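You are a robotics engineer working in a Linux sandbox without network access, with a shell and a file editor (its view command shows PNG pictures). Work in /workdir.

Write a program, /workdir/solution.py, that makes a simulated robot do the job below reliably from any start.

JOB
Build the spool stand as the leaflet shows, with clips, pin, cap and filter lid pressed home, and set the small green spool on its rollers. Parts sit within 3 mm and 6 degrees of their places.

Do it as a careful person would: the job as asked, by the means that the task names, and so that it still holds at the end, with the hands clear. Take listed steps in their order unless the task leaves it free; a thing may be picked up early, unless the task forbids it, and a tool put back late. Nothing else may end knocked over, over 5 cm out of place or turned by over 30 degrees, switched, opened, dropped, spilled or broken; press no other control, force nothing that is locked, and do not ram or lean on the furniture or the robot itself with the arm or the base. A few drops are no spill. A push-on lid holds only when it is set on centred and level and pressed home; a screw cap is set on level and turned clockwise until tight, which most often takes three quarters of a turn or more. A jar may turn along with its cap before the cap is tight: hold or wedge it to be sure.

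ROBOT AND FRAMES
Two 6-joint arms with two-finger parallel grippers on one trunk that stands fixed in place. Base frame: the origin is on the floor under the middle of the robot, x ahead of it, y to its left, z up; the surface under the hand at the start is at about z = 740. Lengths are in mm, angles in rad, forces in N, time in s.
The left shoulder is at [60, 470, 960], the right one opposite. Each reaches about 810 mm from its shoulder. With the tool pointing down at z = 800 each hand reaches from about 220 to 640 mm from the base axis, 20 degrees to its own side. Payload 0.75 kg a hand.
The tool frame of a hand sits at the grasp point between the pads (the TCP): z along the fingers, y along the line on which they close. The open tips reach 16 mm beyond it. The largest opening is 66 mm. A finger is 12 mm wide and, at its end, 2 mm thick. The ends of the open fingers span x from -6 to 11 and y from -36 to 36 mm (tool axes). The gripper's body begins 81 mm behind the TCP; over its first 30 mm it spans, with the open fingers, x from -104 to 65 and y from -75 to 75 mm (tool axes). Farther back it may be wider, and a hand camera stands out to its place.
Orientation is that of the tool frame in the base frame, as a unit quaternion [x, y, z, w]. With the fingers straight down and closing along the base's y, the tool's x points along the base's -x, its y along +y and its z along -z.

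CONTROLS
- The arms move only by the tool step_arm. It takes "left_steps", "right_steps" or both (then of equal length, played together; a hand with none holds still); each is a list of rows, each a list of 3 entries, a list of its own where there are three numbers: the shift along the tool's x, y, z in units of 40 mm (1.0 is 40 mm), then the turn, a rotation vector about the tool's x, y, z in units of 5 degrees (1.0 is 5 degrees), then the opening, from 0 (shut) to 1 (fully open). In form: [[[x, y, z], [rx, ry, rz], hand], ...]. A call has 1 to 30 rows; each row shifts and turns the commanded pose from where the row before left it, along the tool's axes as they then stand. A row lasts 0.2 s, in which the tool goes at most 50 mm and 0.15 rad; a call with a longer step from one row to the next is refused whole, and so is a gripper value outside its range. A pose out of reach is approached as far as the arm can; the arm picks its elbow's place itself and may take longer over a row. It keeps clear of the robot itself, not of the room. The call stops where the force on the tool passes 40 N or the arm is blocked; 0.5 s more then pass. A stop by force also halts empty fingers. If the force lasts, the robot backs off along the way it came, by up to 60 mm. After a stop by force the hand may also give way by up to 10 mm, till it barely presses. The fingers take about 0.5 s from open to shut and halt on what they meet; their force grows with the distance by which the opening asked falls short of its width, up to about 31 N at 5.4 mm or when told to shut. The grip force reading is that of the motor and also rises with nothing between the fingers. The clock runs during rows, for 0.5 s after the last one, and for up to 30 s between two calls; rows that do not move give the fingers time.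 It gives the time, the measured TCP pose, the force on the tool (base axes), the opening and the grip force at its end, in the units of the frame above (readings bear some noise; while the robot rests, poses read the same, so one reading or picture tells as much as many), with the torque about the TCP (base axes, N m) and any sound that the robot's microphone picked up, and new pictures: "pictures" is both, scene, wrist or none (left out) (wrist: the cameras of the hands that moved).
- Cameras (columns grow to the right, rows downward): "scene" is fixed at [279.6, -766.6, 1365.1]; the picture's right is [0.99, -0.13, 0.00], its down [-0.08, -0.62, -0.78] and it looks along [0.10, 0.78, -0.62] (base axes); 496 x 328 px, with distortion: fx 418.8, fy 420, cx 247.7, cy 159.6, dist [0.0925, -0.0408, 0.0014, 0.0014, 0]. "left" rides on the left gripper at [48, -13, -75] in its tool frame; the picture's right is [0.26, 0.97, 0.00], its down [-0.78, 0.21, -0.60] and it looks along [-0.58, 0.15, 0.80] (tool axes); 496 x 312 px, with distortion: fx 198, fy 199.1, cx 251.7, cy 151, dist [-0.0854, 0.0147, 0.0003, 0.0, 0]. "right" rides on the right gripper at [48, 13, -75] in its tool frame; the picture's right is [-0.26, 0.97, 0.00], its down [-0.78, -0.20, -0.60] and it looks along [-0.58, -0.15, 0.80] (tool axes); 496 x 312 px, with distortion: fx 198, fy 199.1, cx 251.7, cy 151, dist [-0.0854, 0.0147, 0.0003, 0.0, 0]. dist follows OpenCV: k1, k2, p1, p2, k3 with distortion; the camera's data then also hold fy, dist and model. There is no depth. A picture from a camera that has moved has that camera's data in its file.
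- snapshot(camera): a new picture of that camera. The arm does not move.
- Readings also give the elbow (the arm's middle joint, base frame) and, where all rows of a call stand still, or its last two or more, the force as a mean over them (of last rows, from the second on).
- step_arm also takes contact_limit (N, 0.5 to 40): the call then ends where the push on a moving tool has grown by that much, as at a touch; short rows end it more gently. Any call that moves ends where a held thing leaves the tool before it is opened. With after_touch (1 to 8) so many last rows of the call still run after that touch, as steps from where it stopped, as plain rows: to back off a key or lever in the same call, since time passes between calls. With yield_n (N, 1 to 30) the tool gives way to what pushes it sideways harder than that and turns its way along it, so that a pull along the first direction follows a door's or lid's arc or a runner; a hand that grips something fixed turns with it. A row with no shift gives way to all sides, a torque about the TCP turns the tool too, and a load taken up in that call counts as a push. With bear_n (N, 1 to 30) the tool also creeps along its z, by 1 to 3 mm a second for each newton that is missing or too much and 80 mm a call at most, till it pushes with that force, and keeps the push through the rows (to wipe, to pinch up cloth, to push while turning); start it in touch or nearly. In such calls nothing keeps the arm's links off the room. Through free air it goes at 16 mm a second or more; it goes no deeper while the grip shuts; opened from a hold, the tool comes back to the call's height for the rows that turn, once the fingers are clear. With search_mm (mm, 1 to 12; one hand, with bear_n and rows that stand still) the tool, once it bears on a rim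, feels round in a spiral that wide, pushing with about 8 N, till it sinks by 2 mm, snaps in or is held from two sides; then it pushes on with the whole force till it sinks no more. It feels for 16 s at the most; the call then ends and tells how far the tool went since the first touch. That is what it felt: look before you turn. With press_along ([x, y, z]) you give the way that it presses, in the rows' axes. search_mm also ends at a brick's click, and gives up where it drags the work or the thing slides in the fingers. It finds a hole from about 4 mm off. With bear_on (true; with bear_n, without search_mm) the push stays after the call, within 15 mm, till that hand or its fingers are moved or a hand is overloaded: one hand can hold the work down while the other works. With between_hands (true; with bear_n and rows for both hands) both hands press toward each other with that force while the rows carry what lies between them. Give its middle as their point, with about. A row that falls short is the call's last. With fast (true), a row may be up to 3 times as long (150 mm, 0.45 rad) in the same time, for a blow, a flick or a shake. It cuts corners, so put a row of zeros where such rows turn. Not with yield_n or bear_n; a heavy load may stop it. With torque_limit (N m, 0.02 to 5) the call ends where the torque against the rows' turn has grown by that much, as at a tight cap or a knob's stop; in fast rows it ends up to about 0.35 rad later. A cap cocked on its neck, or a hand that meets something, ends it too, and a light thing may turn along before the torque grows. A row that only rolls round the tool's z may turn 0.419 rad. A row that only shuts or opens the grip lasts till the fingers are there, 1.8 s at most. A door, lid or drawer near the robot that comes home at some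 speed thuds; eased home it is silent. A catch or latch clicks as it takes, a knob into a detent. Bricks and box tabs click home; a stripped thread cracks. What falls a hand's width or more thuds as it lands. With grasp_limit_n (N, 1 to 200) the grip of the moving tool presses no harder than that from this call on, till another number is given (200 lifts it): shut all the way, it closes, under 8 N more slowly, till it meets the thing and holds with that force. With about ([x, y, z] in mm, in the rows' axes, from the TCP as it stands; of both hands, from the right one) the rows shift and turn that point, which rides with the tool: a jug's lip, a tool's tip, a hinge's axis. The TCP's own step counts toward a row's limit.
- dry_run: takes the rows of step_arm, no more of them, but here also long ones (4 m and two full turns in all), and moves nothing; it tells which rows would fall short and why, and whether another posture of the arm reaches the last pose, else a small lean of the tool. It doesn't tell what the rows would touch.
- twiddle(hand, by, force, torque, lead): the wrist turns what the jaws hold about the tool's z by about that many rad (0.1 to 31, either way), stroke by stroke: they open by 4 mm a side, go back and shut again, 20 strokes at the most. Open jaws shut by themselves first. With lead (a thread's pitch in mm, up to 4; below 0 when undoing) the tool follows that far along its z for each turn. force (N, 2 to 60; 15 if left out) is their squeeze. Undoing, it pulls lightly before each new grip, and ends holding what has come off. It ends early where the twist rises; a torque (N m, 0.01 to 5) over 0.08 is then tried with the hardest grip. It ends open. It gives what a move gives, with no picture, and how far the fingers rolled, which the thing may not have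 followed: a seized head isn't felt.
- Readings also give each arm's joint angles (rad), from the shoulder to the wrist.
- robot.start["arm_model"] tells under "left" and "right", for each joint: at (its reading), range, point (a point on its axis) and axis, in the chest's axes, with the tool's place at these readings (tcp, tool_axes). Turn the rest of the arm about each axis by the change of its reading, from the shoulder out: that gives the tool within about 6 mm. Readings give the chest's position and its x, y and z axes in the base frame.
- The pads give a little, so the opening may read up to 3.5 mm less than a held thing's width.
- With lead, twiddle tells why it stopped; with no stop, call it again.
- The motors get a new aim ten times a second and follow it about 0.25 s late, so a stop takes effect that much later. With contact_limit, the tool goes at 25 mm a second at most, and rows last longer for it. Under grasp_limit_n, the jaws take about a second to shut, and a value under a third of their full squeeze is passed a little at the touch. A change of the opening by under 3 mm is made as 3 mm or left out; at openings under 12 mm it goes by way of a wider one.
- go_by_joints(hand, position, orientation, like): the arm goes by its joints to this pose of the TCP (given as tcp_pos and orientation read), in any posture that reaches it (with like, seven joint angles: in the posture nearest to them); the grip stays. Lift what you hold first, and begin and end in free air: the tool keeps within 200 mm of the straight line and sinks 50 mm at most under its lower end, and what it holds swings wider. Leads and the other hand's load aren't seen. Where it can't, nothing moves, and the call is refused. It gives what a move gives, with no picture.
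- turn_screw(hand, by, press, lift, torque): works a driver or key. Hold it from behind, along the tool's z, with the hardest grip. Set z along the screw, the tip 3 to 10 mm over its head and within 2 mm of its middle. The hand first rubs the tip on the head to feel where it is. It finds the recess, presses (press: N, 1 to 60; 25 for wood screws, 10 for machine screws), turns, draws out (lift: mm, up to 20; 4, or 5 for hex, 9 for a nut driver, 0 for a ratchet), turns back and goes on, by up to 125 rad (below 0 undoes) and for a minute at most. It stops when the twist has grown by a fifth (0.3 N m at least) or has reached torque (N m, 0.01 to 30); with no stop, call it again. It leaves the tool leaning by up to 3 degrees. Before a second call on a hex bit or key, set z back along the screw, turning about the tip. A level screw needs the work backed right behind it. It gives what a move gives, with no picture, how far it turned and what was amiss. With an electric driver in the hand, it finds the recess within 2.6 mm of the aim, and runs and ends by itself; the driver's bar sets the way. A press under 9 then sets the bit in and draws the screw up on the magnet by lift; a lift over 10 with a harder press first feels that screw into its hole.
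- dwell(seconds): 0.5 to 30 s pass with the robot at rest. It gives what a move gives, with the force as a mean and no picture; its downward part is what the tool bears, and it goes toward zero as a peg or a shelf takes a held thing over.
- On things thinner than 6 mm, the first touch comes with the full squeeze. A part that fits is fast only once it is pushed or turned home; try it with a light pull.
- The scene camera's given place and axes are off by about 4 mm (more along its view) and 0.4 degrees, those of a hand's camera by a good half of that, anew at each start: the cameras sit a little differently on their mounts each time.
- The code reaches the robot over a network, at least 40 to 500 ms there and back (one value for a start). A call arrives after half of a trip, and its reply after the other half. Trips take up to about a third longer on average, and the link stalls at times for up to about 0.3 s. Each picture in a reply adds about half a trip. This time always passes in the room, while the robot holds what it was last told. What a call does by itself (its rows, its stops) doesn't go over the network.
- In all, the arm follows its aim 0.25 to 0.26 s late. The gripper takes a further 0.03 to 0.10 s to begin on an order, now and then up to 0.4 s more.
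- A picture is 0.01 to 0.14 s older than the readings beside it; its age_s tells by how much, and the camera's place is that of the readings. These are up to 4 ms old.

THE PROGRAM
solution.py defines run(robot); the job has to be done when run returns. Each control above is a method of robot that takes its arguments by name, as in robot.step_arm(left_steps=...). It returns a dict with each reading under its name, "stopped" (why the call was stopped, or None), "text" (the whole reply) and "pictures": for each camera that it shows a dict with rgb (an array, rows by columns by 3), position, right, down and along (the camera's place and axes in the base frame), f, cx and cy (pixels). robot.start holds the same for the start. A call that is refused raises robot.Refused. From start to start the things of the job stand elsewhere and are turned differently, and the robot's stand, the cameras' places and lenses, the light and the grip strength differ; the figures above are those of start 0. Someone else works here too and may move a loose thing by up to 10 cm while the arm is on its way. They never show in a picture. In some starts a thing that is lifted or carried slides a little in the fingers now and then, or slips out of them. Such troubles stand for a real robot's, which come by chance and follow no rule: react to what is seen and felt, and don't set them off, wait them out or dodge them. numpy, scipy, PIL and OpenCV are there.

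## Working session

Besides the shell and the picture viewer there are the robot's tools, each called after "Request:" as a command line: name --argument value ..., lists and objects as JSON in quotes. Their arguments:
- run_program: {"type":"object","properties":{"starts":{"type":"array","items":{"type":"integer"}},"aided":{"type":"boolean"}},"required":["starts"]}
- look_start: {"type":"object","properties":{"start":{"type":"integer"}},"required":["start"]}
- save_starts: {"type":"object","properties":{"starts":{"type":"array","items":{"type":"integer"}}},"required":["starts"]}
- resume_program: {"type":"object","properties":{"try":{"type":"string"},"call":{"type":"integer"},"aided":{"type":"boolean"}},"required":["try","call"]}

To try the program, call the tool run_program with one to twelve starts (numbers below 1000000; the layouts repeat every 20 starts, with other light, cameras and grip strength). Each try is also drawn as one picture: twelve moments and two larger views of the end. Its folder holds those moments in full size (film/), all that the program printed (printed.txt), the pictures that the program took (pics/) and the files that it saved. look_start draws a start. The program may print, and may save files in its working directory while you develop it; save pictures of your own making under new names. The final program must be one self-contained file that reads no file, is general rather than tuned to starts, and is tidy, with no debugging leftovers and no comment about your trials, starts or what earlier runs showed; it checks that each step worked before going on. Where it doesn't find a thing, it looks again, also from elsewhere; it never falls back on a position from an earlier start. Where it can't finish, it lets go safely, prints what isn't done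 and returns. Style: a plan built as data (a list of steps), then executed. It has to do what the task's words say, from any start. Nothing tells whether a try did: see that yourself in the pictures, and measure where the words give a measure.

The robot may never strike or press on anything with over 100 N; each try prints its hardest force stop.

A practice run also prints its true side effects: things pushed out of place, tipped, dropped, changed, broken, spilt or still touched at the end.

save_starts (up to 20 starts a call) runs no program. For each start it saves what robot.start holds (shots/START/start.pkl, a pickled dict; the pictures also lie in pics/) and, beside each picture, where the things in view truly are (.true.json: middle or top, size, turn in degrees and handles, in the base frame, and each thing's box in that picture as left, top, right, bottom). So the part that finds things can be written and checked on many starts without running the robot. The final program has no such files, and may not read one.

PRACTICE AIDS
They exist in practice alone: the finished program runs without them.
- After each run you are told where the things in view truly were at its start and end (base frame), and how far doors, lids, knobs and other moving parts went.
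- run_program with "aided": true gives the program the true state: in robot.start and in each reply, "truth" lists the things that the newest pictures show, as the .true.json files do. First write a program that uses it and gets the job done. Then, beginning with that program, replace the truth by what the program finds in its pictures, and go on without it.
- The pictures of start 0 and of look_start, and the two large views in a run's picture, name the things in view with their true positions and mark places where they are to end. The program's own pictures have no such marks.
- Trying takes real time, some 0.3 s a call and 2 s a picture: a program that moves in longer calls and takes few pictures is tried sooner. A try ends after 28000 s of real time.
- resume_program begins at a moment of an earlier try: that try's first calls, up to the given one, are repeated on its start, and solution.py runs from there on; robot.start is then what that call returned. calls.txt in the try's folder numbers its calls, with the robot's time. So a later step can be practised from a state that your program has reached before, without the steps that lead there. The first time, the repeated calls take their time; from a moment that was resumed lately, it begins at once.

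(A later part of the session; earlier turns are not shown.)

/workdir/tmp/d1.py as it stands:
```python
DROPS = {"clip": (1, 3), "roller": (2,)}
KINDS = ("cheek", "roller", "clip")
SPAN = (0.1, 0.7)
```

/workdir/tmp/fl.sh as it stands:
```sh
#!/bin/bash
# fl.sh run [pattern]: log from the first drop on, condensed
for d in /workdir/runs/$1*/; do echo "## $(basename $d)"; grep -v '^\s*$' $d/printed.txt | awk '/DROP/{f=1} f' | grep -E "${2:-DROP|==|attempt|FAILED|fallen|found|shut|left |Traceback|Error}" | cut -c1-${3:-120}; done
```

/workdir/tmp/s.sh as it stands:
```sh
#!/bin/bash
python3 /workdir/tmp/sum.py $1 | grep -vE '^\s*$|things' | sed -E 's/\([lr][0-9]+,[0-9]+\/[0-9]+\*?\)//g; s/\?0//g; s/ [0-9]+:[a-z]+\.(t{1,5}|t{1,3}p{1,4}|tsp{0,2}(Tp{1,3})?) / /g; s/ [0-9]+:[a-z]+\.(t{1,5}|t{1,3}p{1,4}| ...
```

```bash
cd /workdir && cat src/l_shop*
```

```text
# ---------------------------------------------------------------- the workshop

FAMILIES = (("cheek",), ("roller",), ("spool",), ("clip",), ("pot", "lid"), ("wad", "cap"), ("pulley",), ("holder",))
OTHER = {"left": "right", "right": "left"}
CRUISE_Z, ABOVE_ALL_Z = 950.0, 912.0
COMFORT_REACH, ELBOW_ROOM, TRUNK_X = 585.0, 185.0, 210.0
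NUDGED = spread((4, 4, 0), (0, 0, 4))
STRAYED = spread((4, 4, 2), (0.5, 0.5, 4))
BASE_HOLDS = [((POT_X, 32.3 * side, -11), yaw, 50.0) for side in (1, -1) for yaw in (0, np.pi)] + [
    ((94.2, 0, -11), yaw, 66.0) for yaw in both(np.pi / 2)]


class Trouble(Exception):
    """Something went wrong that a fresh attempt may mend."""


def lattice(*extents):
    return np.stack(np.meshgrid(*[np.linspace(a, b, 2 + int((b - a) / 14)) for a, b in extents]), -1).reshape(-1, 3)


GRIPPER_BODY = np.vstack([lattice((-17, 17), (-75, 75), (-100, -81)), lattice((20, 65), (-24, 24), (-90, -68)),
                          lattice((-104, 25), (-28, 28), (-140, -103))])
FINGER_SKIN = np.vstack([FINGER_TIP + t * (FINGER_WAIST - FINGER_TIP) for t in np.linspace(0, 1, 9)] + [FINGER_ROOT])


def hand_points(opening):
    return np.vstack([GRIPPER_BODY] + [(FINGER_SKIN + (0, opening / 2, 0)) * (1, side, 1) for side in (1, -1)])


def overhang(T):
    """How far the gripper reaches past the work, toward the leaflet that leans back behind it."""
    return max(0.0, (carry(T, GRIPPER_BODY) @ (1, 0, -0.3)).max() + 0.3 * TABLE_Z - 590)


def raised(T, height):
    return shift(z=height) @ T


def drawn_back(T, distance):
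    return T @ shift(z=-distance)


def lifted(side, T, height):
    """The pose at this height above another, drawn in toward the shoulder if it would be out of reach."""
    T = raised(T, max(0.0, height - T[2, 3]))
    wrist = T[:3, 3] - HAND_LENGTH * T[:3, 2] - shoulder(side)
    level = np.sqrt(max(594.0 ** 2 - wrist[2] ** 2, 0.0))
    return shift(*(wrist[:2] * min(0.0, level / np.linalg.norm(wrist[:2]) - 1))) @ T


def bearing(side, point):
    away = point - shoulder(side)
    return np.arctan2(away[1], away[0])


def viewpoint(hand, target, height, swing, least_lean=-10):
    """A tool pose whose camera looks at a point from this height, swung aside from the shoulder's line of sight."""
    for lean in np.arange(least_lean, 41, 5) * DEG:
        camera = downward(bearing(hand.side, target) + swing, lean) @ hand.camera.value
        camera[:3, 3] = target + camera[:3, 2] * height / camera[2, 2]
        if within_reach(hand.side, camera @ inverse(hand.camera.value)):
            return camera @ inverse(hand.camera.value)
    return None


def lean_needed(side, places, point, yaws):
    """The least lean (degrees) that brings a point of the base within reach, leaning along one of these yaws."""
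    away = spots(places, np.array([point]))[:, 0] - shoulder(side)[:2]
    far = np.linalg.norm(away, axis=1)
    along = far if yaws is None else np.max(
        [away[:, 0] * np.cos(places[:, 2] + yaw) + away[:, 1] * np.sin(places[:, 2] + yaw) for yaw in yaws], 0)
    room = COMFORT_REACH ** 2 - far ** 2 + along ** 2
    needed = np.where(room > 0, along - np.sqrt(np.abs(room)), HAND_LENGTH)
    return np.arcsin(np.clip(needed / HAND_LENGTH, 0, 1)) / DEG


def awkwardness(places):
    along, square = (0, np.pi), np.arange(4) * np.pi / 2
    leans = np.array([lean_needed("left", places, (CRADLE_X, y), along) for y in both(SLOT_Y)]
                     + [lean_needed("left", places, (CRADLE_X + x, 0), None) for x in both(NOTCH_X)]
                     + [lean_needed("right", places, (CRADLE_X + x, y), square) for x in both(NOTCH_X) for y in both(SLOT_Y)]
                     + [lean_needed("right", places, (x, 0), None) for x in (POT_X, PIN_X)])
    return leans.max(0) + 0.4 * leans.mean(0)


class Shop:
    """The two hands and what they know of the table."""

    def __init__(self, robot):
        self.belief, self.ground = Belief(), Ground()
        self.hands = {side: Hand(robot, side, self.belief) for side in OTHER}
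        self.sight = Sight(self.belief, self.hands.values())
        self.base, self.base_found = Body("base", flat(420, 0, DECK_Z)), False
        self.working, self.laid_out, self.seats = None, None, {}
        for hand in self.hands.values():
            self.sight.calibrate_camera(hand)

    def use(self, side):
        """The hand of this side, once the other one is out of its way."""
        if self.working != side:
            self.park(self.hands[OTHER[side]])
            self.working = side
        return self.hands[side]

    def park(self, hand):
        self.travel(hand, shift(330, 0.8 * shoulder(hand.side)[1], 1000) @ downward(0), CRUISE_Z)

    def loose(self, *kinds):
        """The parts of these kinds that are not built in yet, those that were seen most often first."""
        bodies = [body for body in self.sight.bodies if body.kind in kinds and body not in self.seats]
        return sorted(bodies, key=lambda body: -body.sightings)

    def loads(self, hand):
        return [body for body in self.sight.bodies if body.carrier is hand]

    def travel(self, hand, goal, height, look=False):
        """Goes up, across and down to a pose, at this height or as much higher as the things in the way need."""
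        for height in height + np.arange(8) * 20:
            ways = [lifted(hand.side, hand.pose, height), lifted(hand.side, goal, height)]
            if min(self.clearance(hand, T, hand.grip) for T in hand.path(*ways, 130.0)) > 22:
                break
        if hand.adrift:
            hand.go(ways.pop(0), speed=200.0, free=False)
            hand.resync()
        return hand.go(*ways, goal, speed=200.0, look=look)

    def clearance(self, hand, T, opening, ignored=None):
        """How near the hand and its load come to any known thing in this pose."""
        loads = [body for body in self.loads(hand) if body is not ignored]
        points = carry(T, np.vstack([hand_points(opening)] + [
            carry(load.value, lattice(*zip(load.shape.low, load.shape.high))) for load in loads]))
        near = [body for body in self.sight.bodies if body not in loads + [ignored]
                and np.linalg.norm(body.position - T[:3, 3]) < 170 + body.shape.radius]
        return min([solid.distance(carry(inverse(body.pose), points)).min()
                    for body in near for solid in body.shape.solids if not solid.cut] + [50.0])

    def look_at(self, hand, target, height, swing):
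        """Takes a picture of a point of the table, from above the spool's height if that might stand anywhere."""
        lowest = TABLE_Z if self.sight.of_kind("spool") else ABOVE_ALL_Z
        self.use(hand.side)
        for height in height + np.arange(6) * 20:
            T = viewpoint(hand, np.array([*target, TRAY_Z]), height, swing * DEG)
            if T is not None and T[2, 3] > lowest and self.clearance(hand, T, hand.grip) > 25:
                return self.travel(hand, T, min(T[2, 3], CRUISE_Z), look=True)
        return False

    def watch(self, hand):
        """Has the other hand look at the base and this hand's load, and withdraw again; tells whether it saw the base."""
        other, target = self.hands[OTHER[hand.side]], np.r_[hand.position[:2], DECK_Z + 40]
        arm, along = KDTree(arm_points(hand.side, hand.pose)), heading(self.base.pose) - bearing(other.side, target)
        swings = sorted(np.arange(-75, 76, 15) * DEG, key=lambda swing: abs(wrap(swing - along, np.pi)))
        for T in filter(np.any, (viewpoint(other, target, height, swing, 15) for swing in swings for height in (180, 210))):
            points = arm_points(other.side, T)
            if arm.query(points)[0].min() > ELBOW_ROOM and points[-6:, 0].min() > TRUNK_X and not overhang(T):
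                other.grip = FULL_OPENING
                self.travel(other, T, T[2, 3], look=True)
                seen = self.sight.track(other, self.base, SHOVED) or self.sight.relocate(other, self.base)
                log('watch', seen, '%.0f %.2f' % (wrap(heading(T) - heading(self.base.pose), np.pi) / DEG, self.sight.worth), notes(other)); shot(self, other, 'watch', True)  # dev
                for load in self.loads(hand) * seen:
                    self.belief.doubt(load, spread(0.3, 0.3))
                    self.sight.track(other, load)
                self.park(other)
                return seen
        log('nowatch')  # dev
        return False

    def take_stock(self, hand):
        """Brings what is known of the loose things up to date with the hand's picture."""
        if self.base_found:
            self.sight.track(hand, self.base, SHOVED, recalibrate=True)
        else:
            self.base_found = self.sight.relocate(hand, self.base)
        for body in self.sight.bodies:
            if body.carrier is None and body is not self.base and np.linalg.norm(body.position - hand.position) < 330:
                drift = SHOVED if body.kind == "spool" else STRAYED
                if not self.sight.track(hand, body, drift) and self.sight.missing(hand, body):
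                    self.forget(body)
        for family in FAMILIES:
            self.discover(hand, family)
        self.sight.mask_whole_fingers(hand)
        self.ground.add(hand, self.base if self.base_found else None)
        shot(self, hand, 'stock')  # dev

    def discover(self, hand, family):
        """Takes in new parts of one colour. Where one kind seems too many, its look-alikes are told apart afresh."""
        for kind in family if len(family) > 1 else ():
            for body in self.loose(kind) if len(self.sight.of_kind(kind)) > KIT[kind] else ():
                self.forget(body)
        built = Counter(body.kind for body in self.seats)
        kinds = [kind for kind in family if built[kind] < max(KIT[kind], 1)]
        if kinds:
            self.sight.discover(hand, kinds)

    def forget(self, body):
        log('forget', body.kind, body.position)  # dev
        self.belief.drop(body)
        self.seats.pop(body, None)

    def knows(self, count, kinds):
        """Whether so many loose parts are known; one that may have fallen anyhow needs a second sighting."""
        return count <= sum(body.sightings > 0 or body.kind not in self.sight.fallen for body in self.loose(*kinds))

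    def review(self, hand, place):
        """Has a fresh look at what is around a place."""
        if self.look_at(hand, place, 220, 0):
            self.take_stock(hand)

    def look_around(self, side, views, until=lambda: False):
        """Looks from one viewpoint after another, unless what is sought is known."""
        sign = 1 if side == "left" else -1
        for x, y, height, swing in views:
            if not until() and self.look_at(self.hands[side], (x, sign * y), height, sign * swing):
                self.take_stock(self.hands[side])

    def search(self, side, near, found):
        """Looks for something with this hand, around a place first, and then with the other hand."""
        for side in (side, OTHER[side]):
            x, y = near[0], near[1] * (1 if side == "left" else -1)
            views = sorted(SURVEY + SEARCH, key=lambda view: np.hypot(view[0] - x, view[1] - y))
            self.look_around(side, [(x, y, 220, swing) for swing in (40, -40, 0) if y > -120] + views, found)
        return found()

    def find_base(self, side):
        if not self.search(side, self.base.position, lambda: self.base_found):
            raise Trouble("the base is nowhere to be seen")

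    def see_base(self, hand):
        """Tracks the base in the newest picture, or else from farther off; tells whether that picture served."""
        if self.sight.track(hand, self.base, SHOVED):
            return True
        log('base unseen %.2f' % self.sight.worth); shot(self, hand, 'nobase', True)  # dev
        if not (self.loads(hand) and self.watch(hand)):
            self.base_found = False
            self.find_base(OTHER[hand.side] if self.loads(hand) else hand.side)
        return False

    def place_of_base(self):
        return np.r_[self.base.position[:2], heading(self.base.pose)]

    def best_base_hold(self, route):
        """The hand and hold that take the base farthest along its route."""
        options = []
        for side in self.hands:
            for point, yaw, opening in BASE_HOLDS:
                outer = np.array([point[:2]]) + unit(np.array([point[0] - POT_X, point[1]])) * (opening / 2 + 4)
                room = self.ground.room_at(spots(route, outer))[:, 0]
                for lean in np.arange(-20, 31, 10) * DEG:
                    grip, count = hold(point, yaw, lean), 0
                    tools = [flat(x, y, DECK_Z, turn) @ grip for x, y, turn in route]
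                    if not within_reach(side, raised(tools[0], 50)) or room[0] < 3:
                        continue
                    while (count < len(route) and within_reach(side, tools[count]) and room[count] > 1 and
                           abs(joints_for(side, tools[count])[5] - joints_for(side, tools[max(count - 1, 0)])[5]) < 1):
                        count += 1
                    options.append((count - 0.1 * abs(lean) / DEG, count, side, grip, opening))
        return max(options, key=lambda option: option[0], default=(0, 0, None, None, 0))[1:]

    def position_base(self):
        """Slides the base over the bare table to where both hands reach all its seats with ease."""
        worthwhile = 4
        for _ in range(8):
            self.find_base("right")
            self.ground.draw()
            route = self.ground.route(self.place_of_base(), awkwardness)
            now, then = awkwardness(route[[0, -1]])
            count, side, grip, opening = self.best_base_hold(route)
            log('route', len(route), route[0] * (1, 1, 1 / DEG), route[-1] * (1, 1, 1 / DEG), '%.0f -> %.0f' % (now, then), count, side)  # dev
            if now < then + worthwhile or count < 2:
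                return
            hand = self.use(side)
            if self.grasp_base(hand, grip, opening):
                self.drag_base(hand, route[:count])
                hand.set_grip(opening)
                hand.go(raised(hand.pose, 60), look=True, free=False)
                if self.see_base(hand):
                    self.take_stock(hand)
                worthwhile += 2

    def grasp_base(self, hand, grip, opening):
        """Grips the base between its pot hole and its rim, unless it has been moved meanwhile."""
        hand.grip, expected = opening, self.base.pose
        self.travel(hand, raised(expected @ grip, 50), 880.0, look=True)
        for _ in range(4):
            if not self.see_base(hand) or np.abs(gap(expected, self.base.pose) / NUDGED.clip(1e-2)).max() > 3:
                return False
            above = raised(self.base.pose @ grip, 22)
            if (np.abs(gap(hand.pose, above)[:3]) < (1.5, 1.5, 4)).all():
                break
            hand.settle(above, (1.5, 1.5, 4), look=True)
        hand.go(self.base.pose @ grip, speed=60, free=False)
        log('base down', fmt(gap(hand.pose, self.base.pose @ grip)))  # dev
        if gap(self.base.pose @ grip, hand.pose)[2] < 5:
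            hand.set_grip(0)
            if hand.opening > 25:
                return True
            hand.set_grip(opening)
        hand.go(raised(hand.pose, 40), free=False)
        return False

    def drag_base(self, hand, route):
        self.belief.doubt(self.base, spread((1.5, 1.5, 0), (0, 0, 1)))
        grip = inverse(self.base.pose) @ hand.pose
        tools = [flat(x, y, DECK_Z, turn) @ grip for x, y, turn in route]
        moving, lead = hand.go(*tools, speed=60, free=False), np.zeros(6)
        for _ in range(3):
            behind = gap(hand.pose, tools[-1]) * (1, 1, 0, 0, 0, 1)
            if moving and np.linalg.norm(behind[:2]) > 4:
                lead += 0.8 * behind
                moving = hand.go(nudge(tools[-1], lead), speed=40, free=False)
                log('slid', fmt(gap(hand.pose, tools[-1])), hand.force)  # dev
        T = hand.pose @ inverse(grip)
        log('slid', fmt(gap(T, flat(*route[-1, :2], DECK_Z, route[-1, 2]))), hand.force, notes(hand))  # dev
        self.base.value = flat(T[0, 3], T[1, 3], DECK_Z, heading(T))
        self.belief.doubt(self.base, spread((6, 6, 0), (0, 0, 4)))
        hand.go(hand.pose, free=False)
```

```bash
cd /workdir && cat src/m_fit*
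```

```text
# ---------------------------------------------------------------- fitting one part

PLAY = spread((0.4, 0.3, 0.3), (1.5, 0.3, 0.3))
IN_SOCKET, ON_ROLLERS = spread((0.4, 0.4, 2), (2.5, 2.5, 1.5)), spread((0.5, 3, 1), (0.3, 0.3, 3))
# Offsets of successive tries: along the camera's view, in which a held part's place is least sure, and across it.
ASIDE = [(0, 0), (0, 0), (1.5, 0), (-1.5, 0), (0, 0), (0, 1.3), (0, -1.3), (3, 0), (-3, 0),
         (1.8, 1.3), (-1.8, -1.3), (1.8, -1.3), (-1.8, 1.3), (0, 0)]
BERTHS = [(x, y) for x in (65, 90) for y in both(24)]


class Fitting:
    """One attempt at one step: a part is chosen, fetched, put in its place, and checked."""

    def __init__(self, shop, step, attempt):
        self.shop, self.sight, self.belief = shop, shop.sight, shop.belief
        self.step, self.part, self.attempt = step, step.part, attempt
        self.hand = self.body = self.grip = self.hold = self.seat = self.origin = None
        self.bed, self.aside, self.slant, self.spare = shop.base, (0, 0), step.slant, JOINT_SPARE
        self.unseen = 0

    def run(self, candidates):
        self.choose(candidates)
        self.approach()
        try:
            self.pick()
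            self.bring()
            self.insert()
        except (Trouble, self.hand.robot.Refused):
            self.put_back()
            raise
        self.let_go(self.shop.base)
        self.look_after()
        if self.step.tamp and not self.hand.snapped:
            self.tamp()
        self.check()

    def hindrance(self, hand, T, opening, body):
        """A price for working in this pose, rising as the hand nears things or the ends of its reach."""
        if not all(within_reach(hand.side, pose_, self.spare) for pose_ in (T, raised(T, 30), drawn_back(T, 30))):
            return np.inf
        if carry(T, GRIPPER_BODY)[:, 2].min() < TRAY_Z + 14 or drawn_back(T, HAND_LENGTH)[0, 3] < TRUNK_X - 40:
            return np.inf
        q, room = joints_for(hand.side, T), self.shop.clearance(hand, T, opening, body)
        return max(0, 12 - room) ** 2 / 2 + 25 * max(0, 0.9 - q[2]) + 1.5 * abs(q[5]) + overhang(T) / 5

    def seat_price(self, hand, T, grip, body):
        return self.hindrance(hand, T, grip.width + 8, body) + 0.4 * (np.pi - tilt(T)) / DEG

    def grips(self, body):
        return self.part.grips if body.upright else self.part.steep_grips

    def seats(self, body):
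        return self.part.seats(self.step.place)

    def ways(self, hand, body):
        """Each way for a hand to take a body to its place, with its price first."""
        seats = self.seats(body)
        for grip in self.grips(body):
            prices = {}
            for held, price in grip.holds():
                price += self.hindrance(hand, body.pose @ held, grip.opening, body)
                for seat in seats if np.isfinite(price) else []:
                    T = self.shop.base.pose @ seat @ held
                    key = tuple(np.round(T.ravel(), 2))
                    if key not in prices:
                        prices[key] = self.seat_price(hand, T, grip, body)
                    if np.isfinite(prices[key]):
                        yield price + prices[key], hand, body, grip, held, seat

    def choose(self, candidates):
        candidates = [body for body in candidates if body.carrier is self.shop.base] or candidates
        for body in candidates:
            body.value = min((body.value @ spin(Y, roll * DEG) for roll in self.part.rolls), key=tilt)
        for self.spare in np.outer((1, 0.6, 0.3), JOINT_SPARE):
            ways = [way for hand in self.shop.hands.values() for body in candidates for way in self.ways(hand, body)]
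            if ways:
                break
        else:
            raise Trouble("no hand reaches both the part and its place")
        self.spare = 0.6 * self.spare
        _, self.hand, self.body, self.grip, self.hold, self.seat = min(ways, key=lambda way: way[0])
        price = min(way[0] for way in ways)  # dev
        log('==', self.step.name, self.hand.side, 'price %.0f lean %.0f/%.0f' % (price, np.arccos(-(self.body.pose @ self.hold)[2, 2]) / DEG, np.arccos(-(self.seat @ self.hold)[2, 2]) / DEG) + '*' * (self.grip is not self.part.grips[0]))  # dev
        self.shop.use(self.hand.side)

    def spot(self, sees):
        """Whether the part is seen in the newest picture, or else from other sides, from where the hand comes back."""
        hand, here = self.hand, self.hand.pose
        if sees():
            return True
        seen = any(self.shop.look_at(hand, self.body.position[:2], 160, swing) and sees() for swing in (30, -30))
        log('spot', seen); shot(self.shop, hand, self.body.kind + '_spot', True)  # dev
        self.shop.travel(hand, here, here[2, 3])
        return seen

    def sees_loose(self):
        hand, body = self.hand, self.body
        seen = self.sight.track(hand, body, STRAYED)
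        return (not seen or body.kind == "clip") and self.sight.relocate(hand, body) or seen

    def sees_seated(self):
        self.sight.track(self.hand, self.shop.base, NUDGED)
        return self.sight.track_seated(self.hand, self.body, inverse(self.shop.base.pose) @ self.place(), self.height(),
                                       ON_ROLLERS if self.step.within else IN_SOCKET)

    def approach(self):
        """Goes over the part and makes sure from close by that it is there as believed."""
        hand, body, expected = self.hand, self.body, self.body.pose
        hand.grip, T = self.grip.opening, drawn_back(expected @ self.hold, 50)
        self.shop.travel(hand, lifted(hand.side, T, T[2, 3]), T[2, 3], look=True)
        seen = self.spot(self.sees_loose if body.carrier is None else self.sees_seated)
        off = gap(expected, body.pose)
        log('hover', seen, '%.2f' % self.sight.worth, fmt(off)); shot(self.shop, hand, body.kind + '_hover', True)  # dev
        if not seen:
            self.lose()
        round_ = body.kind not in SYMMETRY and body.upright
        if not seen or np.linalg.norm(off[:2]) > 7 or (abs(off[5]) > 8 * DEG and not round_):
            raise Trouble("the part is not as it was")
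        if round_:
            self.hold = spin(Z, -off[5]) @ self.hold
            self.seat = self.seat @ spin(Z, off[5])

    def lose(self):
        self.shop.forget(self.body)
        self.sight.fallen.add(self.part.kind)

    def pick(self):
        hand, body = self.hand, self.body
        self.origin = body.kind, body.pose
        hand.go(drawn_back(body.pose @ self.hold, 25), body.pose @ self.hold, speed=80, look=True)
        if not self.sight.track(hand, body, STRAYED) and self.sight.missing(hand, body):
            raise Trouble("the part is no longer there")
        log('around', self.sight.worth > 0, '%.2f' % self.sight.worth, fmt(gap(hand.pose, body.pose @ self.hold))); shot(self.shop, hand, body.kind + '_around', True)  # dev
        hand.settle(body.pose @ self.hold, 1.3)
        if np.linalg.norm(gap(hand.pose, body.pose @ self.hold)[:3]) > 6:
            raise Trouble("the fingers do not get round the part")
        hand.set_grip(0, look=True)
        self.belief.doubt(body, spread((1.0, 1.0, 0.2), (0.7, 0.7, 1.5)))
        self.sight.track(hand, body, NUDGED)
        log('shut', hand.opening, hand.reply[hand.side + '_finger_force'], self.sight.worth > 0, '%.2f' % self.sight.worth, fmt(gap(hand.pose, body.pose @ self.hold))); shot(self.shop, hand, body.kind + '_shut', True)  # dev
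        self.expect_held()
        if body.kind != "holder":
            self.sight.vacated.append((body.position, body.shape.radius + 15))
        self.origin, body.kind = (body.kind, body.pose), self.part.kind
        self.belief.hand_over(body, hand)
        self.belief.doubt(body, spread(0.3, 1.0))
        hand.go(raised(hand.pose, 30), speed=80, free=False)
        self.expect_held()

    def expect_held(self):
        if not self.grip.fills(self.hand):
            raise Trouble("the part is not in the fingers")

    def place(self):
        """The part's place in the room, as the part that it rides on stands now."""
        place, guide = self.bed.pose @ self.seat, self.guide()
        if guide is None:
            return place
        return pose((guide.pose @ inverse(self.shop.seats[guide]) @ self.seat)[:3, 3], place[:3, :3])

    def guide(self):
        guides = [body for body in self.shop.seats if body.kind == self.step.rides_on]
        return min(guides, key=lambda body: np.linalg.norm((body.value - self.seat)[:3, 3]), default=None)

    def goal(self, height, along=0.0, slant=0.0):
        """The tool's pose with the part this high above its place; a slant lowers the end that lies along."""
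        T = self.place() @ shift(along) @ spin(Y, slant * DEG) @ inverse(self.body.value)
        return shift(*carry(spin(Z, heading(T)), (*self.aside, height))) @ T

    def entry(self, height):
        """The goal on the way in, on which a slanted part keeps its low corner clear of the seat's end."""
        return self.goal(height, -0.8 * self.slant, self.slant)

    def height(self):
        return self.body.position[2] - self.place()[2, 3]

    def sight_seat(self):
        """Tracks the base and the guide in the newest picture."""
        self.expect_held()
        self.belief.doubt(self.shop.base, spread((0.2, 0.2, 0), (0, 0, 0.1)))
        self.sight.track(self.hand, self.shop.base, NUDGED)
        worths = [self.sight.worth]  # dev
        if self.guide() is not None:
            self.belief.doubt(self.guide(), PLAY / 2)
            self.sight.track(self.hand, self.guide())
            worths += [self.sight.worth]  # dev
        log('seat', ' '.join('%.2f' % w for w in worths), fmt(gap(self.place(), self.body.pose))); shot(self.shop, self.hand, self.body.kind + '_seat', True)  # dev

    def sight_load(self):
        """Tracks the held part in the newest picture; a part that stays out of sight needs a new grip."""
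        self.belief.doubt(self.body, spread((0.1, 0.03, 0.05), (0.1, 0.3, 0.1)))
        self.unseen = 0 if self.sight.track_load(self.hand, self.body) else self.unseen + 1
        log('load %.2f' % self.sight.worth, fmt(gap(inverse(self.hold), self.body.value))); shot(self.shop, self.hand, self.body.kind + '_load', True)  # dev
        if self.unseen > 4 or self.shop.clearance(self.hand, self.goal(self.step.end), self.grip.width, self.body) < 0:
            raise Trouble("the part has shifted in the fingers")

    def above(self):
        return lifted(self.hand.side, self.goal(0), self.goal(self.step.mouth + 32)[2, 3])

    def carry_over(self):
        """Takes the part over its seat, turned another way if it is held so that the planned one has become hard."""
        def price(seat):
            return self.seat_price(self.hand, self.shop.base.pose @ seat @ inverse(self.body.value), self.grip, self.body)

        seat = min([self.seat] + self.part.seats(self.step.place), key=lambda way: price(way) - 30 * (way is self.seat))
        if price(seat) > 250:
            raise Trouble("the place cannot be reached with the part held like this")
        if seat is not self.seat: log('reseat %.0f -> %.0f' % (price(self.seat), price(seat)))  # dev
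        self.seat = seat
        self.shop.use(self.hand.side)
        self.shop.travel(self.hand, self.above(), self.above()[2, 3], look=True)
        self.expect_held()

    def bring(self):
        """Carries the part over its seat, and follows the base if that has been moved meanwhile."""
        self.carry_over()
        self.shop.see_base(self.hand)
        if self.shop.working != self.hand.side or self.astray():
            self.carry_over()

    def astray(self):
        off = gap(self.hand.pose, self.above())
        return np.linalg.norm(off[:2]) > 15 or np.linalg.norm(off[3:]) > 8 * DEG

    def aim(self):
        """From over the seat: looks at the seat and the part, and moves on until the part hangs right."""
        for _ in range(3):
            self.sight_seat()
            self.sight_load()
            if not self.astray():
                return
            self.carry_over()

    def insert(self):
        """Puts the part home, backing off and aiming anew whenever it catches on the way."""
        step, presses = self.step, 0
        for self.aside in ASIDE:
            if self.enter() and self.lower():
                if not step.press or self.press() or step.tamp:
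                    return
                presses += 1
            self.back_off()
            self.slant *= -1
            if presses == 4:
                break
        raise Trouble("the part does not go home")

    def back_off(self):
        hand = self.hand
        hand.go(self.entry(self.step.mouth + 7), self.above(), speed=80, look=not hand.adrift, free=not hand.adrift)
        if hand.adrift:
            hand.resync()
            hand.go(self.above(), look=True)

    def sink(self, goal, height, gate):
        """Sends the part down to a height, and pushes if it stops just short of the gate; tells whether it passed that."""
        for push, short in ((0, np.inf), (5, 2.5)):
            if 0 < self.height() - gate < short and not self.hand.snapped:
                self.hand.go(goal(self.height() - 2.5 if push else height), speed=30, push=push, free=False)
                log('try', '%.1f' % gate, fmt(gap(self.place(), self.body.pose)), self.hand.force, notes(self.hand))  # dev
                self.expect_held()
        return self.hand.snapped or self.height() < gate

    def enter(self):
        """Lowers the part past the mouth of its seat; a slanted one slides to the seat's end to get its other corner in."""
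        def at_end(height):
            return self.goal(height, 0.5 * self.slant, self.slant)

        hand, step = self.hand, self.step
        self.aim()
        hand.go(self.entry(step.mouth + 7), speed=60, look=True)
        self.sight_seat()
        gate = max(step.mouth - 3.5, step.tight + 2)
        self.centre(step.mouth + 4)
        if step.seek:
            return self.seek(gate)
        entered = self.sink(self.entry, step.mouth - 5.5, gate)
        if entered and self.slant:
            hand.go(at_end(step.mouth - 6), speed=15, free=False)
            return self.sink(at_end, step.mouth - 12, step.mouth - 9)
        return entered

    def seek(self, gate):
        """Sets the part on the mouth of its seat and, unless it drops in at once, feels round for the way in."""
        self.hand.go(self.goal(self.step.mouth - 4), speed=30, free=False)
        log('try', '%.1f' % gate, fmt(gap(self.place(), self.body.pose)), self.hand.force, notes(self.hand))  # dev
        if self.height() > gate:
            self.hand.feel_round(self.step.seek)
            log('search', '%.1f' % gate, fmt(gap(self.place(), self.body.pose)), self.hand.force, notes(self.hand))  # dev
        self.expect_held()
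        return self.hand.snapped or self.height() < gate

    def centre(self, height):
        """Over a seat with play, which will not guide the part, brings it to rest right over its place."""
        if self.step.within and height > self.step.end:
            self.hand.settle(self.goal(height), (self.step.within / 2, self.step.within / 2, 3))

    def lower(self):
        """Takes the part down in stages to where it rests, gets tight or is let go; tells whether it got there."""
        for height in np.linspace(self.height(), self.step.end, int(max(self.height() - self.step.end, 0) / 10) + 2)[1:]:
            self.centre(height)
            if not self.sink(self.goal, height - 1.5, height + 2.5):
                return False
        return True

    def bear_down(self, goal, height, force):
        """Pushes harder and harder, till a snap is heard or the fingers slide past; tells whether it snapped."""
        for push in np.arange(8, force + 1, 6):
            if not self.hand.snapped and height() > -4:
                self.hand.go(goal(max(height() - 2.5, -1.5)), speed=30, push=push, free=False)
                log('press', push, fmt(gap(goal(0), self.hand.pose)), self.hand.force, notes(self.hand))  # dev
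        return self.hand.snapped

    def press(self):
        self.bear_down(self.goal, self.height, self.step.press)
        self.expect_held()
        return self.hand.snapped

    def tamp(self):
        """Presses a part that stands loose in its seat home with the shut finger tips, as upright as they can."""
        def goal(height, lean):
            tips = hold(spot + height * Z, heading(hand.pose) + np.pi, lean)
            return tips @ shift(np.clip(-35 * lean, -3, 3))

        hand, top = self.hand, self.body.shape.high[2] * Z
        spot = np.r_[carry(self.body.pose, top)[:2], carry(self.place(), top)[2]]
        leans = [lean * DEG for lean in range(0, 46, 3) if within_reach(hand.side, goal(0, lean * DEG))]
        if not leans or self.body.pose[2, 2] < np.cos(7 * DEG):
            raise Trouble("the part does not stand upright in its seat")
        over = partial(goal, lean=leans[0])
        hand.go(over(35), speed=80, free=not hand.adrift)
        hand.set_grip(0)
        hand.resync()
        hand.settle(over(self.step.tight + 7), 1.2)
        hand.go(over(self.step.tight - 2), speed=30, free=False)
        log('tamp', fmt(gap(over(0), hand.pose)))  # dev
        self.bear_down(over, lambda: gap(over(0), hand.pose)[2], self.step.tamp)
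        hand.go(over(15), speed=60, free=False)
        hand.grip = self.grip.opening
        hand.go(over(35), speed=60, look=True)
        self.look_after()

    def let_go(self, carrier):
        hand = self.hand
        if self.body.carrier is hand:
            self.belief.hand_over(self.body, carrier)
        hand.go(hand.pose, free=False)
        hand.set_grip(max(self.grip.width + min(self.grip.room, 12), hand.grip))
        hand.go(drawn_back(hand.pose, 45), speed=80, look=True, free=False)

    def put_back(self):
        """Takes a part that is still in the fingers back to where it came from, and into its rest there."""
        hand, body, (kind, place) = self.hand, self.body, self.origin
        if body.carrier is hand and self.grip.fills(hand):
            self.step = Step("part back in its rest", self.part, (0, 0, 0), max(self.step.mouth, 13), within=2)
            self.bed, self.seat, self.aside = Body(None, place), np.eye(4), (0, 0)
            self.shop.use(hand.side)
            self.shop.travel(hand, self.above(), 900.0)
            with suppress(Trouble):
                for self.aside in ASIDE:
                    self.centre(self.step.mouth + 4)
                    if self.lower():
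                        break
        lost, body.kind = not self.grip.fills(hand), kind
        self.let_go(None)
        if lost:
            self.lose()

    def look_after(self):
        """Tracks the part that has been left in its seat."""
        hand, body = self.hand, self.body
        self.shop.use(hand.side)
        body.correct(np.r_[0, 0, (0 if hand.snapped else self.step.tight) - self.height(), 0, 0, 0])
        self.unseen = int(not (self.sees_seated() if hand.snapped else self.spot(self.sees_seated)))
        log('left', not self.unseen, '%.2f' % self.sight.worth, fmt(gap(self.seat, body.value)), 'snapped' * hand.snapped); shot(self.shop, hand, body.kind + '_left', True)  # dev

    def check(self):
        """Makes sure that the part sits in its place; from then on it counts as part of the stand."""
        hand, body, step = self.hand, self.body, self.step
        if step.press and not hand.snapped:
            raise Trouble("the part has not snapped home")
        if not hand.snapped and self.unseen:
            self.lose()
            raise Trouble("the part is not to be seen in its place")
        if not hand.snapped and self.height() > 3:
            raise Trouble("the part stands proud of its place")
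        ends = (body.value - self.seat)[1, 3] + np.array(both(0.75 * NOTCH_X)) * body.value[0, 1]
        if step.within and np.abs(ends).max() > step.within + 0.3 * self.attempt:
            raise Trouble("the part sits off its middle")
        self.shop.seats[body] = body.value = self.seat
        self.belief.reset(body, PLAY)


class LayingOut(Fitting):
    """A toppled part is laid on the base, turned so that a steeply leaning hand has room to take it from there."""

    def run(self, candidates):
        self.choose(candidates)
        self.approach()
        try:
            self.pick()
            self.origin = self.body.kind, self.shop.base.pose @ self.seat
        finally:
            self.put_back()
        self.shop.laid_out = self.body
        self.belief.doubt(self.body, spread((3, 3, 0.5), (1, 1, 3)))
        self.shop.review(self.hand, self.body.position[:2])

    def grips(self, body):
        return self.part.flat_grips

    def seats(self, body):
        def price(seat):
            lying = Body(body.kind, self.shop.base.pose @ seat)
            return min((way[0] for taker in self.shop.hands.values() for way in onward.ways(taker, lying)), default=np.inf)

        onward = Fitting(self.shop, self.step, self.attempt)
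        level = max(TOPPLED[body.kind], key=lambda attitude: attitude[2, :3] @ body.pose[2, :3]) @ shift(*-body.shape.middle)
        height = -carry(level, body.shape.corners)[:, 2].min()
        seats = [flat(*berth, height, yaw * DEG) @ level for berth in BERTHS for yaw in range(0, 360, 45)]
        prices = [price(seat) for seat in seats]
        return [seat for seat, cost in zip(seats, prices) if cost < min(prices) + 25]
```

```bash
cd /workdir && cat tmp/d1.py dev/drop.py; cat tmp/fl.sh tmp/s.sh tmp/lint.py tmp/ed.py; ls runs runs/046_start435; df -h /workdir | tail -1
```

```text
def _p(f): return f if '/' in f else '/workdir/src/'+f+'.py'
def sub(f,a,b,n=1):
    f=_p(f);s=open(f).read();assert s.count(a)>=1,(f,a);open(f,'w').write(s.replace(a,b,n))
def between(f,a,b,new):
    f=_p(f);s=open(f).read();i=s.index(a);j=s.index(b,i+1) if b else len(s);open(f,'w').write(s[:i]+new+s[j:])
runs:
002_start1
003_start0
004_start19
005_start19
006_start0
006_start1
007_start14
008_start114
008_start212
008_start317
009_start0
010_start0
011_start3
012_start2
013_start2
014_start2
015_start2
016_start2
017_start2
018_start2
019_start2
020_start2
021_start2
021_start5
022_start20
022_start21
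022_start23
022_start24
022_start26
022_start27
023_start20
023_start21
023_start22
023_start23
023_start24
023_start25
023_start26
023_start27
023_start28
023_start29
023_start30
023_start31
024_start23
024_start27
025_start27
026_start20
026_start21
026_start23
026_start24
026_start26
026_start27
027_start20
027_start24
028_start22
028_start25
028_start28
028_start29
028_start30
028_start31
029_start22
029_start25
029_start28
029_start29
029_start30
029_start31
030_start22
030_start29
030_start32
030_start33
030_start34
030_start35
031_start25
031_start29
031_start33
031_start34
032_start36
032_start37
032_start38
032_start39
032_start40
032_start41
032_start43
032_start44
032_start46
032_start47
033_start38
033_start39
033_start40
034_start44
034_start59
035_start60
035_start61
035_start62
035_start63
035_start64
035_start65
035_start66
035_start67
035_start68
035_start69
035_start70
035_start71
036_start72
036_start73
036_start74
036_start75
036_start76
036_start77
036_start78
036_start79
036_start85
036_start87
036_start88
036_start90
037_start100
037_start101
037_start102
037_start103
037_start108
037_start96
038_start400
038_start401
038_start402
038_start403
038_start404
038_start405
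038_start406
038_start407
038_start408
038_start409
038_start410
038_start411
039_start400
039_start402
039_start405
039_start408
040_start400
040_start402
040_start405
040_start408
041_start400
041_start401
041_start408
041_start409
042_start400
042_start401
042_start402
042_start403
042_start405
042_start407
043_start400
043_start401
043_start403
044_start400
044_start401
044_start403
044_start406
045_start412
045_start413
045_start414
045_start415
045_start416
045_start417
045_start418
045_start419
045_start420
045_start421
045_start422
045_start423
046_start424
046_start425
046_start426
046_start427
046_start428
046_start429
046_start430
046_start431
046_start432
046_start433
046_start434
046_start435
tmp_start
tmp_start25
tmp_start29
tmp_start31

runs/046_start435:
/dev/vda        252G  8.2G   73G  11% /cat: tmp/d1.py: No such file or directory
cat: dev/drop.py: No such file or directory
cat: tmp/fl.sh: No such file or directory
cat: tmp/s.sh: No such file or directory
cat: tmp/lint.py: No such file or directory
```

View /workdir/start0/pics/000_scene.png

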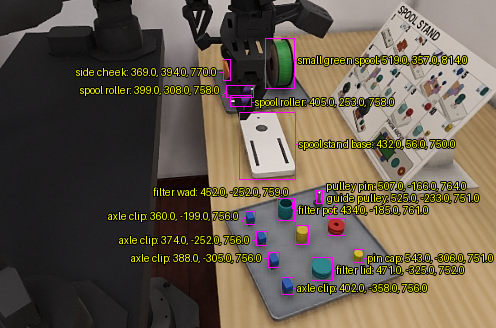

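```bash
cd /workdir && ls -la dev tmp old | head -120; cat dev/harness.py; ls runs/045_start412 runs/038_start400
```

```text
dev:
total 68
drwxr-xr-x  2 agent agent 4096 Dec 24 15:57 .
drwxr-xr-x 10 agent agent 4096 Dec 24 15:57 ..
-rw-r--r--  1 agent agent 2139 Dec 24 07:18 e1.py
-rw-r--r--  1 agent agent 1693 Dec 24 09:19 e10.py
-rw-r--r--  1 agent agent 1889 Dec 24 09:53 e11.py
-rw-r--r--  1 agent agent 2140 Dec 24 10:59 e12.py
-rw-r--r--  1 agent agent 1872 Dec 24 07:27 e2.py
-rw-r--r--  1 agent agent 1450 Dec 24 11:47 e20.py
-rw-r--r--  1 agent agent 2063 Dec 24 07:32 e3.py
-rw-r--r--  1 agent agent 1085 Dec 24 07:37 e4.py
-rw-r--r--  1 agent agent 1468 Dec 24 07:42 e5.py
-rw-r--r--  1 agent agent  879 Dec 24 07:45 e6.py
-rw-r--r--  1 agent agent 2714 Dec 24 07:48 e7.py
-rw-r--r--  1 agent agent 2768 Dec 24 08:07 e8.py
-rw-r--r--  1 agent agent  332 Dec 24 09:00 e9.py
-rw-r--r--  1 agent agent 4784 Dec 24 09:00 harness.py

old:
total 160
drwxr-xr-x 10 agent agent   4096 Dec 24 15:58 .
drwxr-xr-x 10 agent agent   4096 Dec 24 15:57 ..
-rw-r--r--  1 agent agent   6251 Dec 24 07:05 dev_vis.py
-rw-r--r--  1 agent agent 111113 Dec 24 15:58 solution_046.py
drwxr-xr-x  2 agent agent   4096 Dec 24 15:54 src_029
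drwxr-xr-x  2 agent agent   4096 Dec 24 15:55 src_032
drwxr-xr-x  2 agent agent   4096 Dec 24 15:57 src_035
drwxr-xr-x  2 agent agent   4096 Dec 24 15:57 src_038
drwxr-xr-x  2 agent agent   4096 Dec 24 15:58 src_046
drwxr-xr-x  2 agent agent   4096 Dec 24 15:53 src_a
drwxr-xr-x  2 agent agent   4096 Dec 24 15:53 src_b
drwxr-xr-x  2 agent agent   4096 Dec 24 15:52 src_v0

tmp:
total 38656
drwxr-xr-x  2 agent agent    4096 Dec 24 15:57 .
drwxr-xr-x 10 agent agent    4096 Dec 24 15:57 ..
-rw-r--r--  1 agent agent 2139151 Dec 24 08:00 a.png
-rw-r--r--  1 agent agent  971698 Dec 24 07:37 b.png
-rw-r--r--  1 agent agent 1769669 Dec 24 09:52 c_start20_v0211.pkl
-rw-r--r--  1 agent agent 1768307 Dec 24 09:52 c_start20_v0212.pkl
-rw-r--r--  1 agent agent 1768107 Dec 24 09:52 c_start20_v0216.pkl
-rw-r--r--  1 agent agent 1770154 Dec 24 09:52 c_start20_v0220.pkl
-rw-r--r--  1 agent agent 1770734 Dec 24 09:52 c_start20_v0226.pkl
-rw-r--r--  1 agent agent 1768974 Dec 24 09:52 c_start20_v0236.pkl
-rw-r--r--  1 agent agent 1769942 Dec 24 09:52 c_start20_v0245.pkl
-rw-r--r--  1 agent agent 1770327 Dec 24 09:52 c_start20_v0255.pkl
-rw-r--r--  1 agent agent 1769950 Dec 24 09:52 c_start23_v0226.pkl
-rw-r--r--  1 agent agent 1771986 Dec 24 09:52 c_start23_v0227.pkl
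-rw-r--r--  1 agent agent 1770921 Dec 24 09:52 c_start23_v0231.pkl
-rw-r--r--  1 agent agent 1768889 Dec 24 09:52 c_start23_v0235.pkl
-rw-r--r--  1 agent agent 1766840 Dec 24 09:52 c_start23_v0239.pkl
-rw-r--r--  1 agent agent 1771210 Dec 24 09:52 c_start23_v0243.pkl
-rw-r--r--  1 agent agent 1771311 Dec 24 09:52 c_start23_v0247.pkl
-rw-r--r--  1 agent agent 1770336 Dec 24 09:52 c_start23_v0252.pkl
-rw-r--r--  1 agent agent  156768 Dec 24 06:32 cal.pkl
-rw-r--r--  1 agent agent    1101 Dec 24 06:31 cal1.py
-rw-r--r--  1 agent agent    1809 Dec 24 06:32 cal2.py
-rw-r--r--  1 agent agent    1637 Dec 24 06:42 col.py
-rw-r--r--  1 agent agent     900 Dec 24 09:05 crop.py
-rw-r--r--  1 agent agent    7033 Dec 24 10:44 e1.py
-rw-r--r--  1 agent agent     870 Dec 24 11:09 e2.py
-rw-r--r--  1 agent agent     323 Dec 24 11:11 e3.py
-rw-r--r--  1 agent agent    6237 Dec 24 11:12 e4.py
-rw-r--r--  1 agent agent     308 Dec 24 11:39 ed.py
-rw-r--r--  1 agent agent    1142 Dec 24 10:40 ent.py
-rw-r--r--  1 agent agent     713 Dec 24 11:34 final.py
-rw-r--r--  1 agent agent    3172 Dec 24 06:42 fing.py
-rw-r--r--  1 agent agent     525 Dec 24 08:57 grid.py
-rw-r--r--  1 agent agent     966 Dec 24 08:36 lag.py
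-rw-r--r--  1 agent agent    1466 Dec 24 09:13 lag2.py
-rw-r--r--  1 agent agent 1201956 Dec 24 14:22 m.png
-rw-r--r--  1 agent agent     828 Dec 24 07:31 m.py
-rw-r--r--  1 agent agent    1920 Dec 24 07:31 m2.py
-rw-r--r--  1 agent agent    1200 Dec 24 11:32 moved.py
-rw-r--r--  1 agent agent  601787 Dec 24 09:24 o_t24_v0106.png
-rw-r--r--  1 agent agent  819755 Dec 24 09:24 o_t27_v0212.png
-rw-r--r--  1 agent agent     787 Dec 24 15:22 p1.py
-rw-r--r--  1 agent agent    6791 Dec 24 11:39 p2.py
-rw-r--r--  1 agent agent    2947 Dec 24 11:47 p3.py
-rw-r--r--  1 agent agent    2629 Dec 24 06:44 probe.py
-rw-r--r--  1 agent agent    1703 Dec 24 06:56 probe_h.py
-rw-r--r--  1 agent agent    1932 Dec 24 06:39 reach.py
-rw-r--r--  1 agent agent     929 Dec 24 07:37 rect.py
-rw-r--r--  1 agent agent    1386 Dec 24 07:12 replay.py
-rw-r--r--  1 agent agent 5123922 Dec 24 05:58 scenes.png
-rw-r--r--  1 agent agent     555 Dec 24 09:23 seat.py
-rw-r--r--  1 agent agent    1579 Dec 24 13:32 sum.py
-rw-r--r--  1 agent agent    2307 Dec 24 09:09 survey.py
-rw-r--r--  1 agent agent     789 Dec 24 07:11 t.py
-rw-r--r--  1 agent agent     556 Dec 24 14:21 t1.py
-rw-r--r--  1 agent agent     696 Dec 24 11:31 t10.py
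-rw-r--r--  1 agent agent    2232 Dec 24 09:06 t2.py
-rw-r--r--  1 agent agent    1090 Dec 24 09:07 t3.py
-rw-r--r--  1 agent agent     320 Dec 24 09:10 t4.py
-rw-r--r--  1 agent agent     412 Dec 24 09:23 t5.py
-rw-r--r--  1 agent agent     791 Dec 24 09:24 t6.py
-rw-r--r--  1 agent agent     505 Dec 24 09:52 t7.py
-rw-r--r--  1 agent agent     850 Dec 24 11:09 t8.py
-rw-r--r--  1 agent agent     682 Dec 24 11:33 t9.py
-rw-r--r--  1 agent agent    1088 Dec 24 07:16 top.py
-rw-r--r--  1 agent agent     661 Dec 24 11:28 tr.py
-rw-r--r--  1 agent agent     678 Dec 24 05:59 tri.py


# ================================================================ DEV HARNESS
import io, pickle, time, traceback, os
np.set_printoptions(suppress=True, precision=1, linewidth=170)


TAPS = []
REPLIES = []


class Tap:
    def __init__(self, robot, calls=0):
        self._robot, self.calls, self.pics, self.last = robot, calls, 0, robot.start
        TAPS[:] = [self]

    def __getattr__(self, name):
        f = getattr(self._robot, name)
        if name not in ("step_arm", "dwell", "go_by_joints", "snapshot", "dry_run", "twiddle"):
            return f

        def call(*a, **k):
            self.calls += 1
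            r = f(*a, **k)
            self.last = r
            REPLIES.append((self.calls, name, k, r))
            self.pics += len(r.get("pictures") or {})
            return r
        return call


class Pk(pickle.Pickler):
    def persistent_id(self, o):
        if isinstance(o, Tap) or type(o).__name__ == 'NoRobot':
            return ("robot", "")
        if isinstance(o, type) and globals().get(o.__name__) is o and o.__module__ == __name__:
            return ("cls", o.__name__)
        return None


class NoRobot:
    calls = 0


def dump(obj, name):
    with open(name, "wb") as f:
        Pk(f, 4).dump(obj)


def load(name, robot=None):
    class Un(pickle.Unpickler):
        def persistent_load(self, p):
            return (robot or NoRobot()) if p[0] == "robot" else globals()[p[1]]
    with open(name, "rb") as f:
        return Un(f).load()


def _view_state(v):
    d = dict(v.__dict__)
    d["light"] = np.float16(d["light"])
    return d


def _view_restore(v, d):
    v.__dict__.update(d)
    v.light = np.float32(v.light)


View.__getstate__, View.__setstate__ = _view_state, _view_restore
Hand.__getstate__ = lambda h: {**h.__dict__, "reply": {k: v for k, v in h.reply.items() if k != "pictures"}}


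def draw(hand, sightings, scale=2, hidden=True):
    v = hand.view
    im = (np.clip(v.light, 0, 1) ** (1 / 2.4) * 255).astype(np.uint8)[..., ::-1].copy()
    im = cv2.resize(im, None, fx=scale, fy=scale, interpolation=cv2.INTER_CUBIC)
    for b, e in sightings:
        T = inverse(hand.camera.pose) @ b.pose
        px = v.project(carry(T, e.points))
        good = (np.abs(e.misses(v, T)[0]) < 1) & (e.strength > 0.1) if e.strength is not None else np.ones(len(px), bool)
        for p, g in zip(px, good):
            cv2.circle(im, tuple(int(a) for a in np.rint(((p + 0.5) * scale - 0.5) * 8)), 6, (0, 255, 0) if g else (0, 0, 255), -1, cv2.LINE_AA, 3)
    return im[::-1, ::-1].copy()


def overlay(sight, hand, scale=2, bodies=None):
    out = []
    sight.mask_fingers(hand)
    for b in (sight.bodies if bodies is None else bodies):
        placed = sight.placed(hand, b)
        if carry(placed[0][1], b.shape.middle)[2] > 10:
            e = visible_edges(hand.view, placed, 0)
            if len(e.points) > 1:
                e.search(hand.view, placed[0][1], 2)
                out.append((b, e))
    return draw(hand, out, scale)


def shot(shop, hand, tag, state=False):
    if hand.view is None:
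        return
    name = "v%04d_%s" % (hand.robot.calls, tag)
    cv2.imwrite(name + ".jpg", overlay(shop.sight, hand), [cv2.IMWRITE_JPEG_QUALITY, 88])
    if state:
        shots, shop.ground.shots = shop.ground.shots, []
        dump(shop, name + ".pkl")
        shop.ground.shots = shots


def fmt(g):
    return "[%.1f %.1f %.1f | %.1f %.1f %.1f]" % (*g[:3], *(np.asarray(g[3:]) / DEG))


def raw(hand, tag):
    cv2.imwrite("r%04d_%s.png" % (hand.robot.calls, tag), hand.reply["pictures"][hand.side]["rgb"][::-1, ::-1, 2::-1])


def resume(robot, path):
    robot = Tap(robot, int(''.join(c for c in os.path.basename(path) if c.isdigit())[:4]))
    return robot, load('/workdir/runs/' + path, robot)


def notes(hand):
    return ' / '.join(l for l in hand.reply['text'].split('\n') if not l.startswith(('left_', 'right_', 'chest', 'time_s')) and 'joints allow' not in l and 'picture' not in l and 'stops so far' not in l)


LOG = []
_send = Hand.send


def _logged_send(self, commands, look=False, **options):
    ok = _send(self, commands, look, **options)
    r = self.reply
    LOG.append(dict(call=self.robot.calls, side=self.side, command=self.command, reading=self.reading, force=self.force, pose=self.pose,
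                    torque=np.array(r[self.side + "_torque"]), notes=notes(self), options=options, t=r["time_s"], ok=ok, last=commands[-1]))
    return ok


Hand.send = _logged_send


def save_log():
    pickle.dump(LOG, open('log.pkl', 'wb'))
    pickle.dump([TAPS[0]._robot.start] + REPLIES, open('replies.pkl', 'wb'))


def log(*a):
    print('%3d' % (TAPS[0].calls if TAPS else 0), *a)


def finish(shop):
    save_log()
    for side in ('right', 'left'):
        pass
    print('.' + '\n' * 2500)
runs/038_start400:

runs/045_start412:
```

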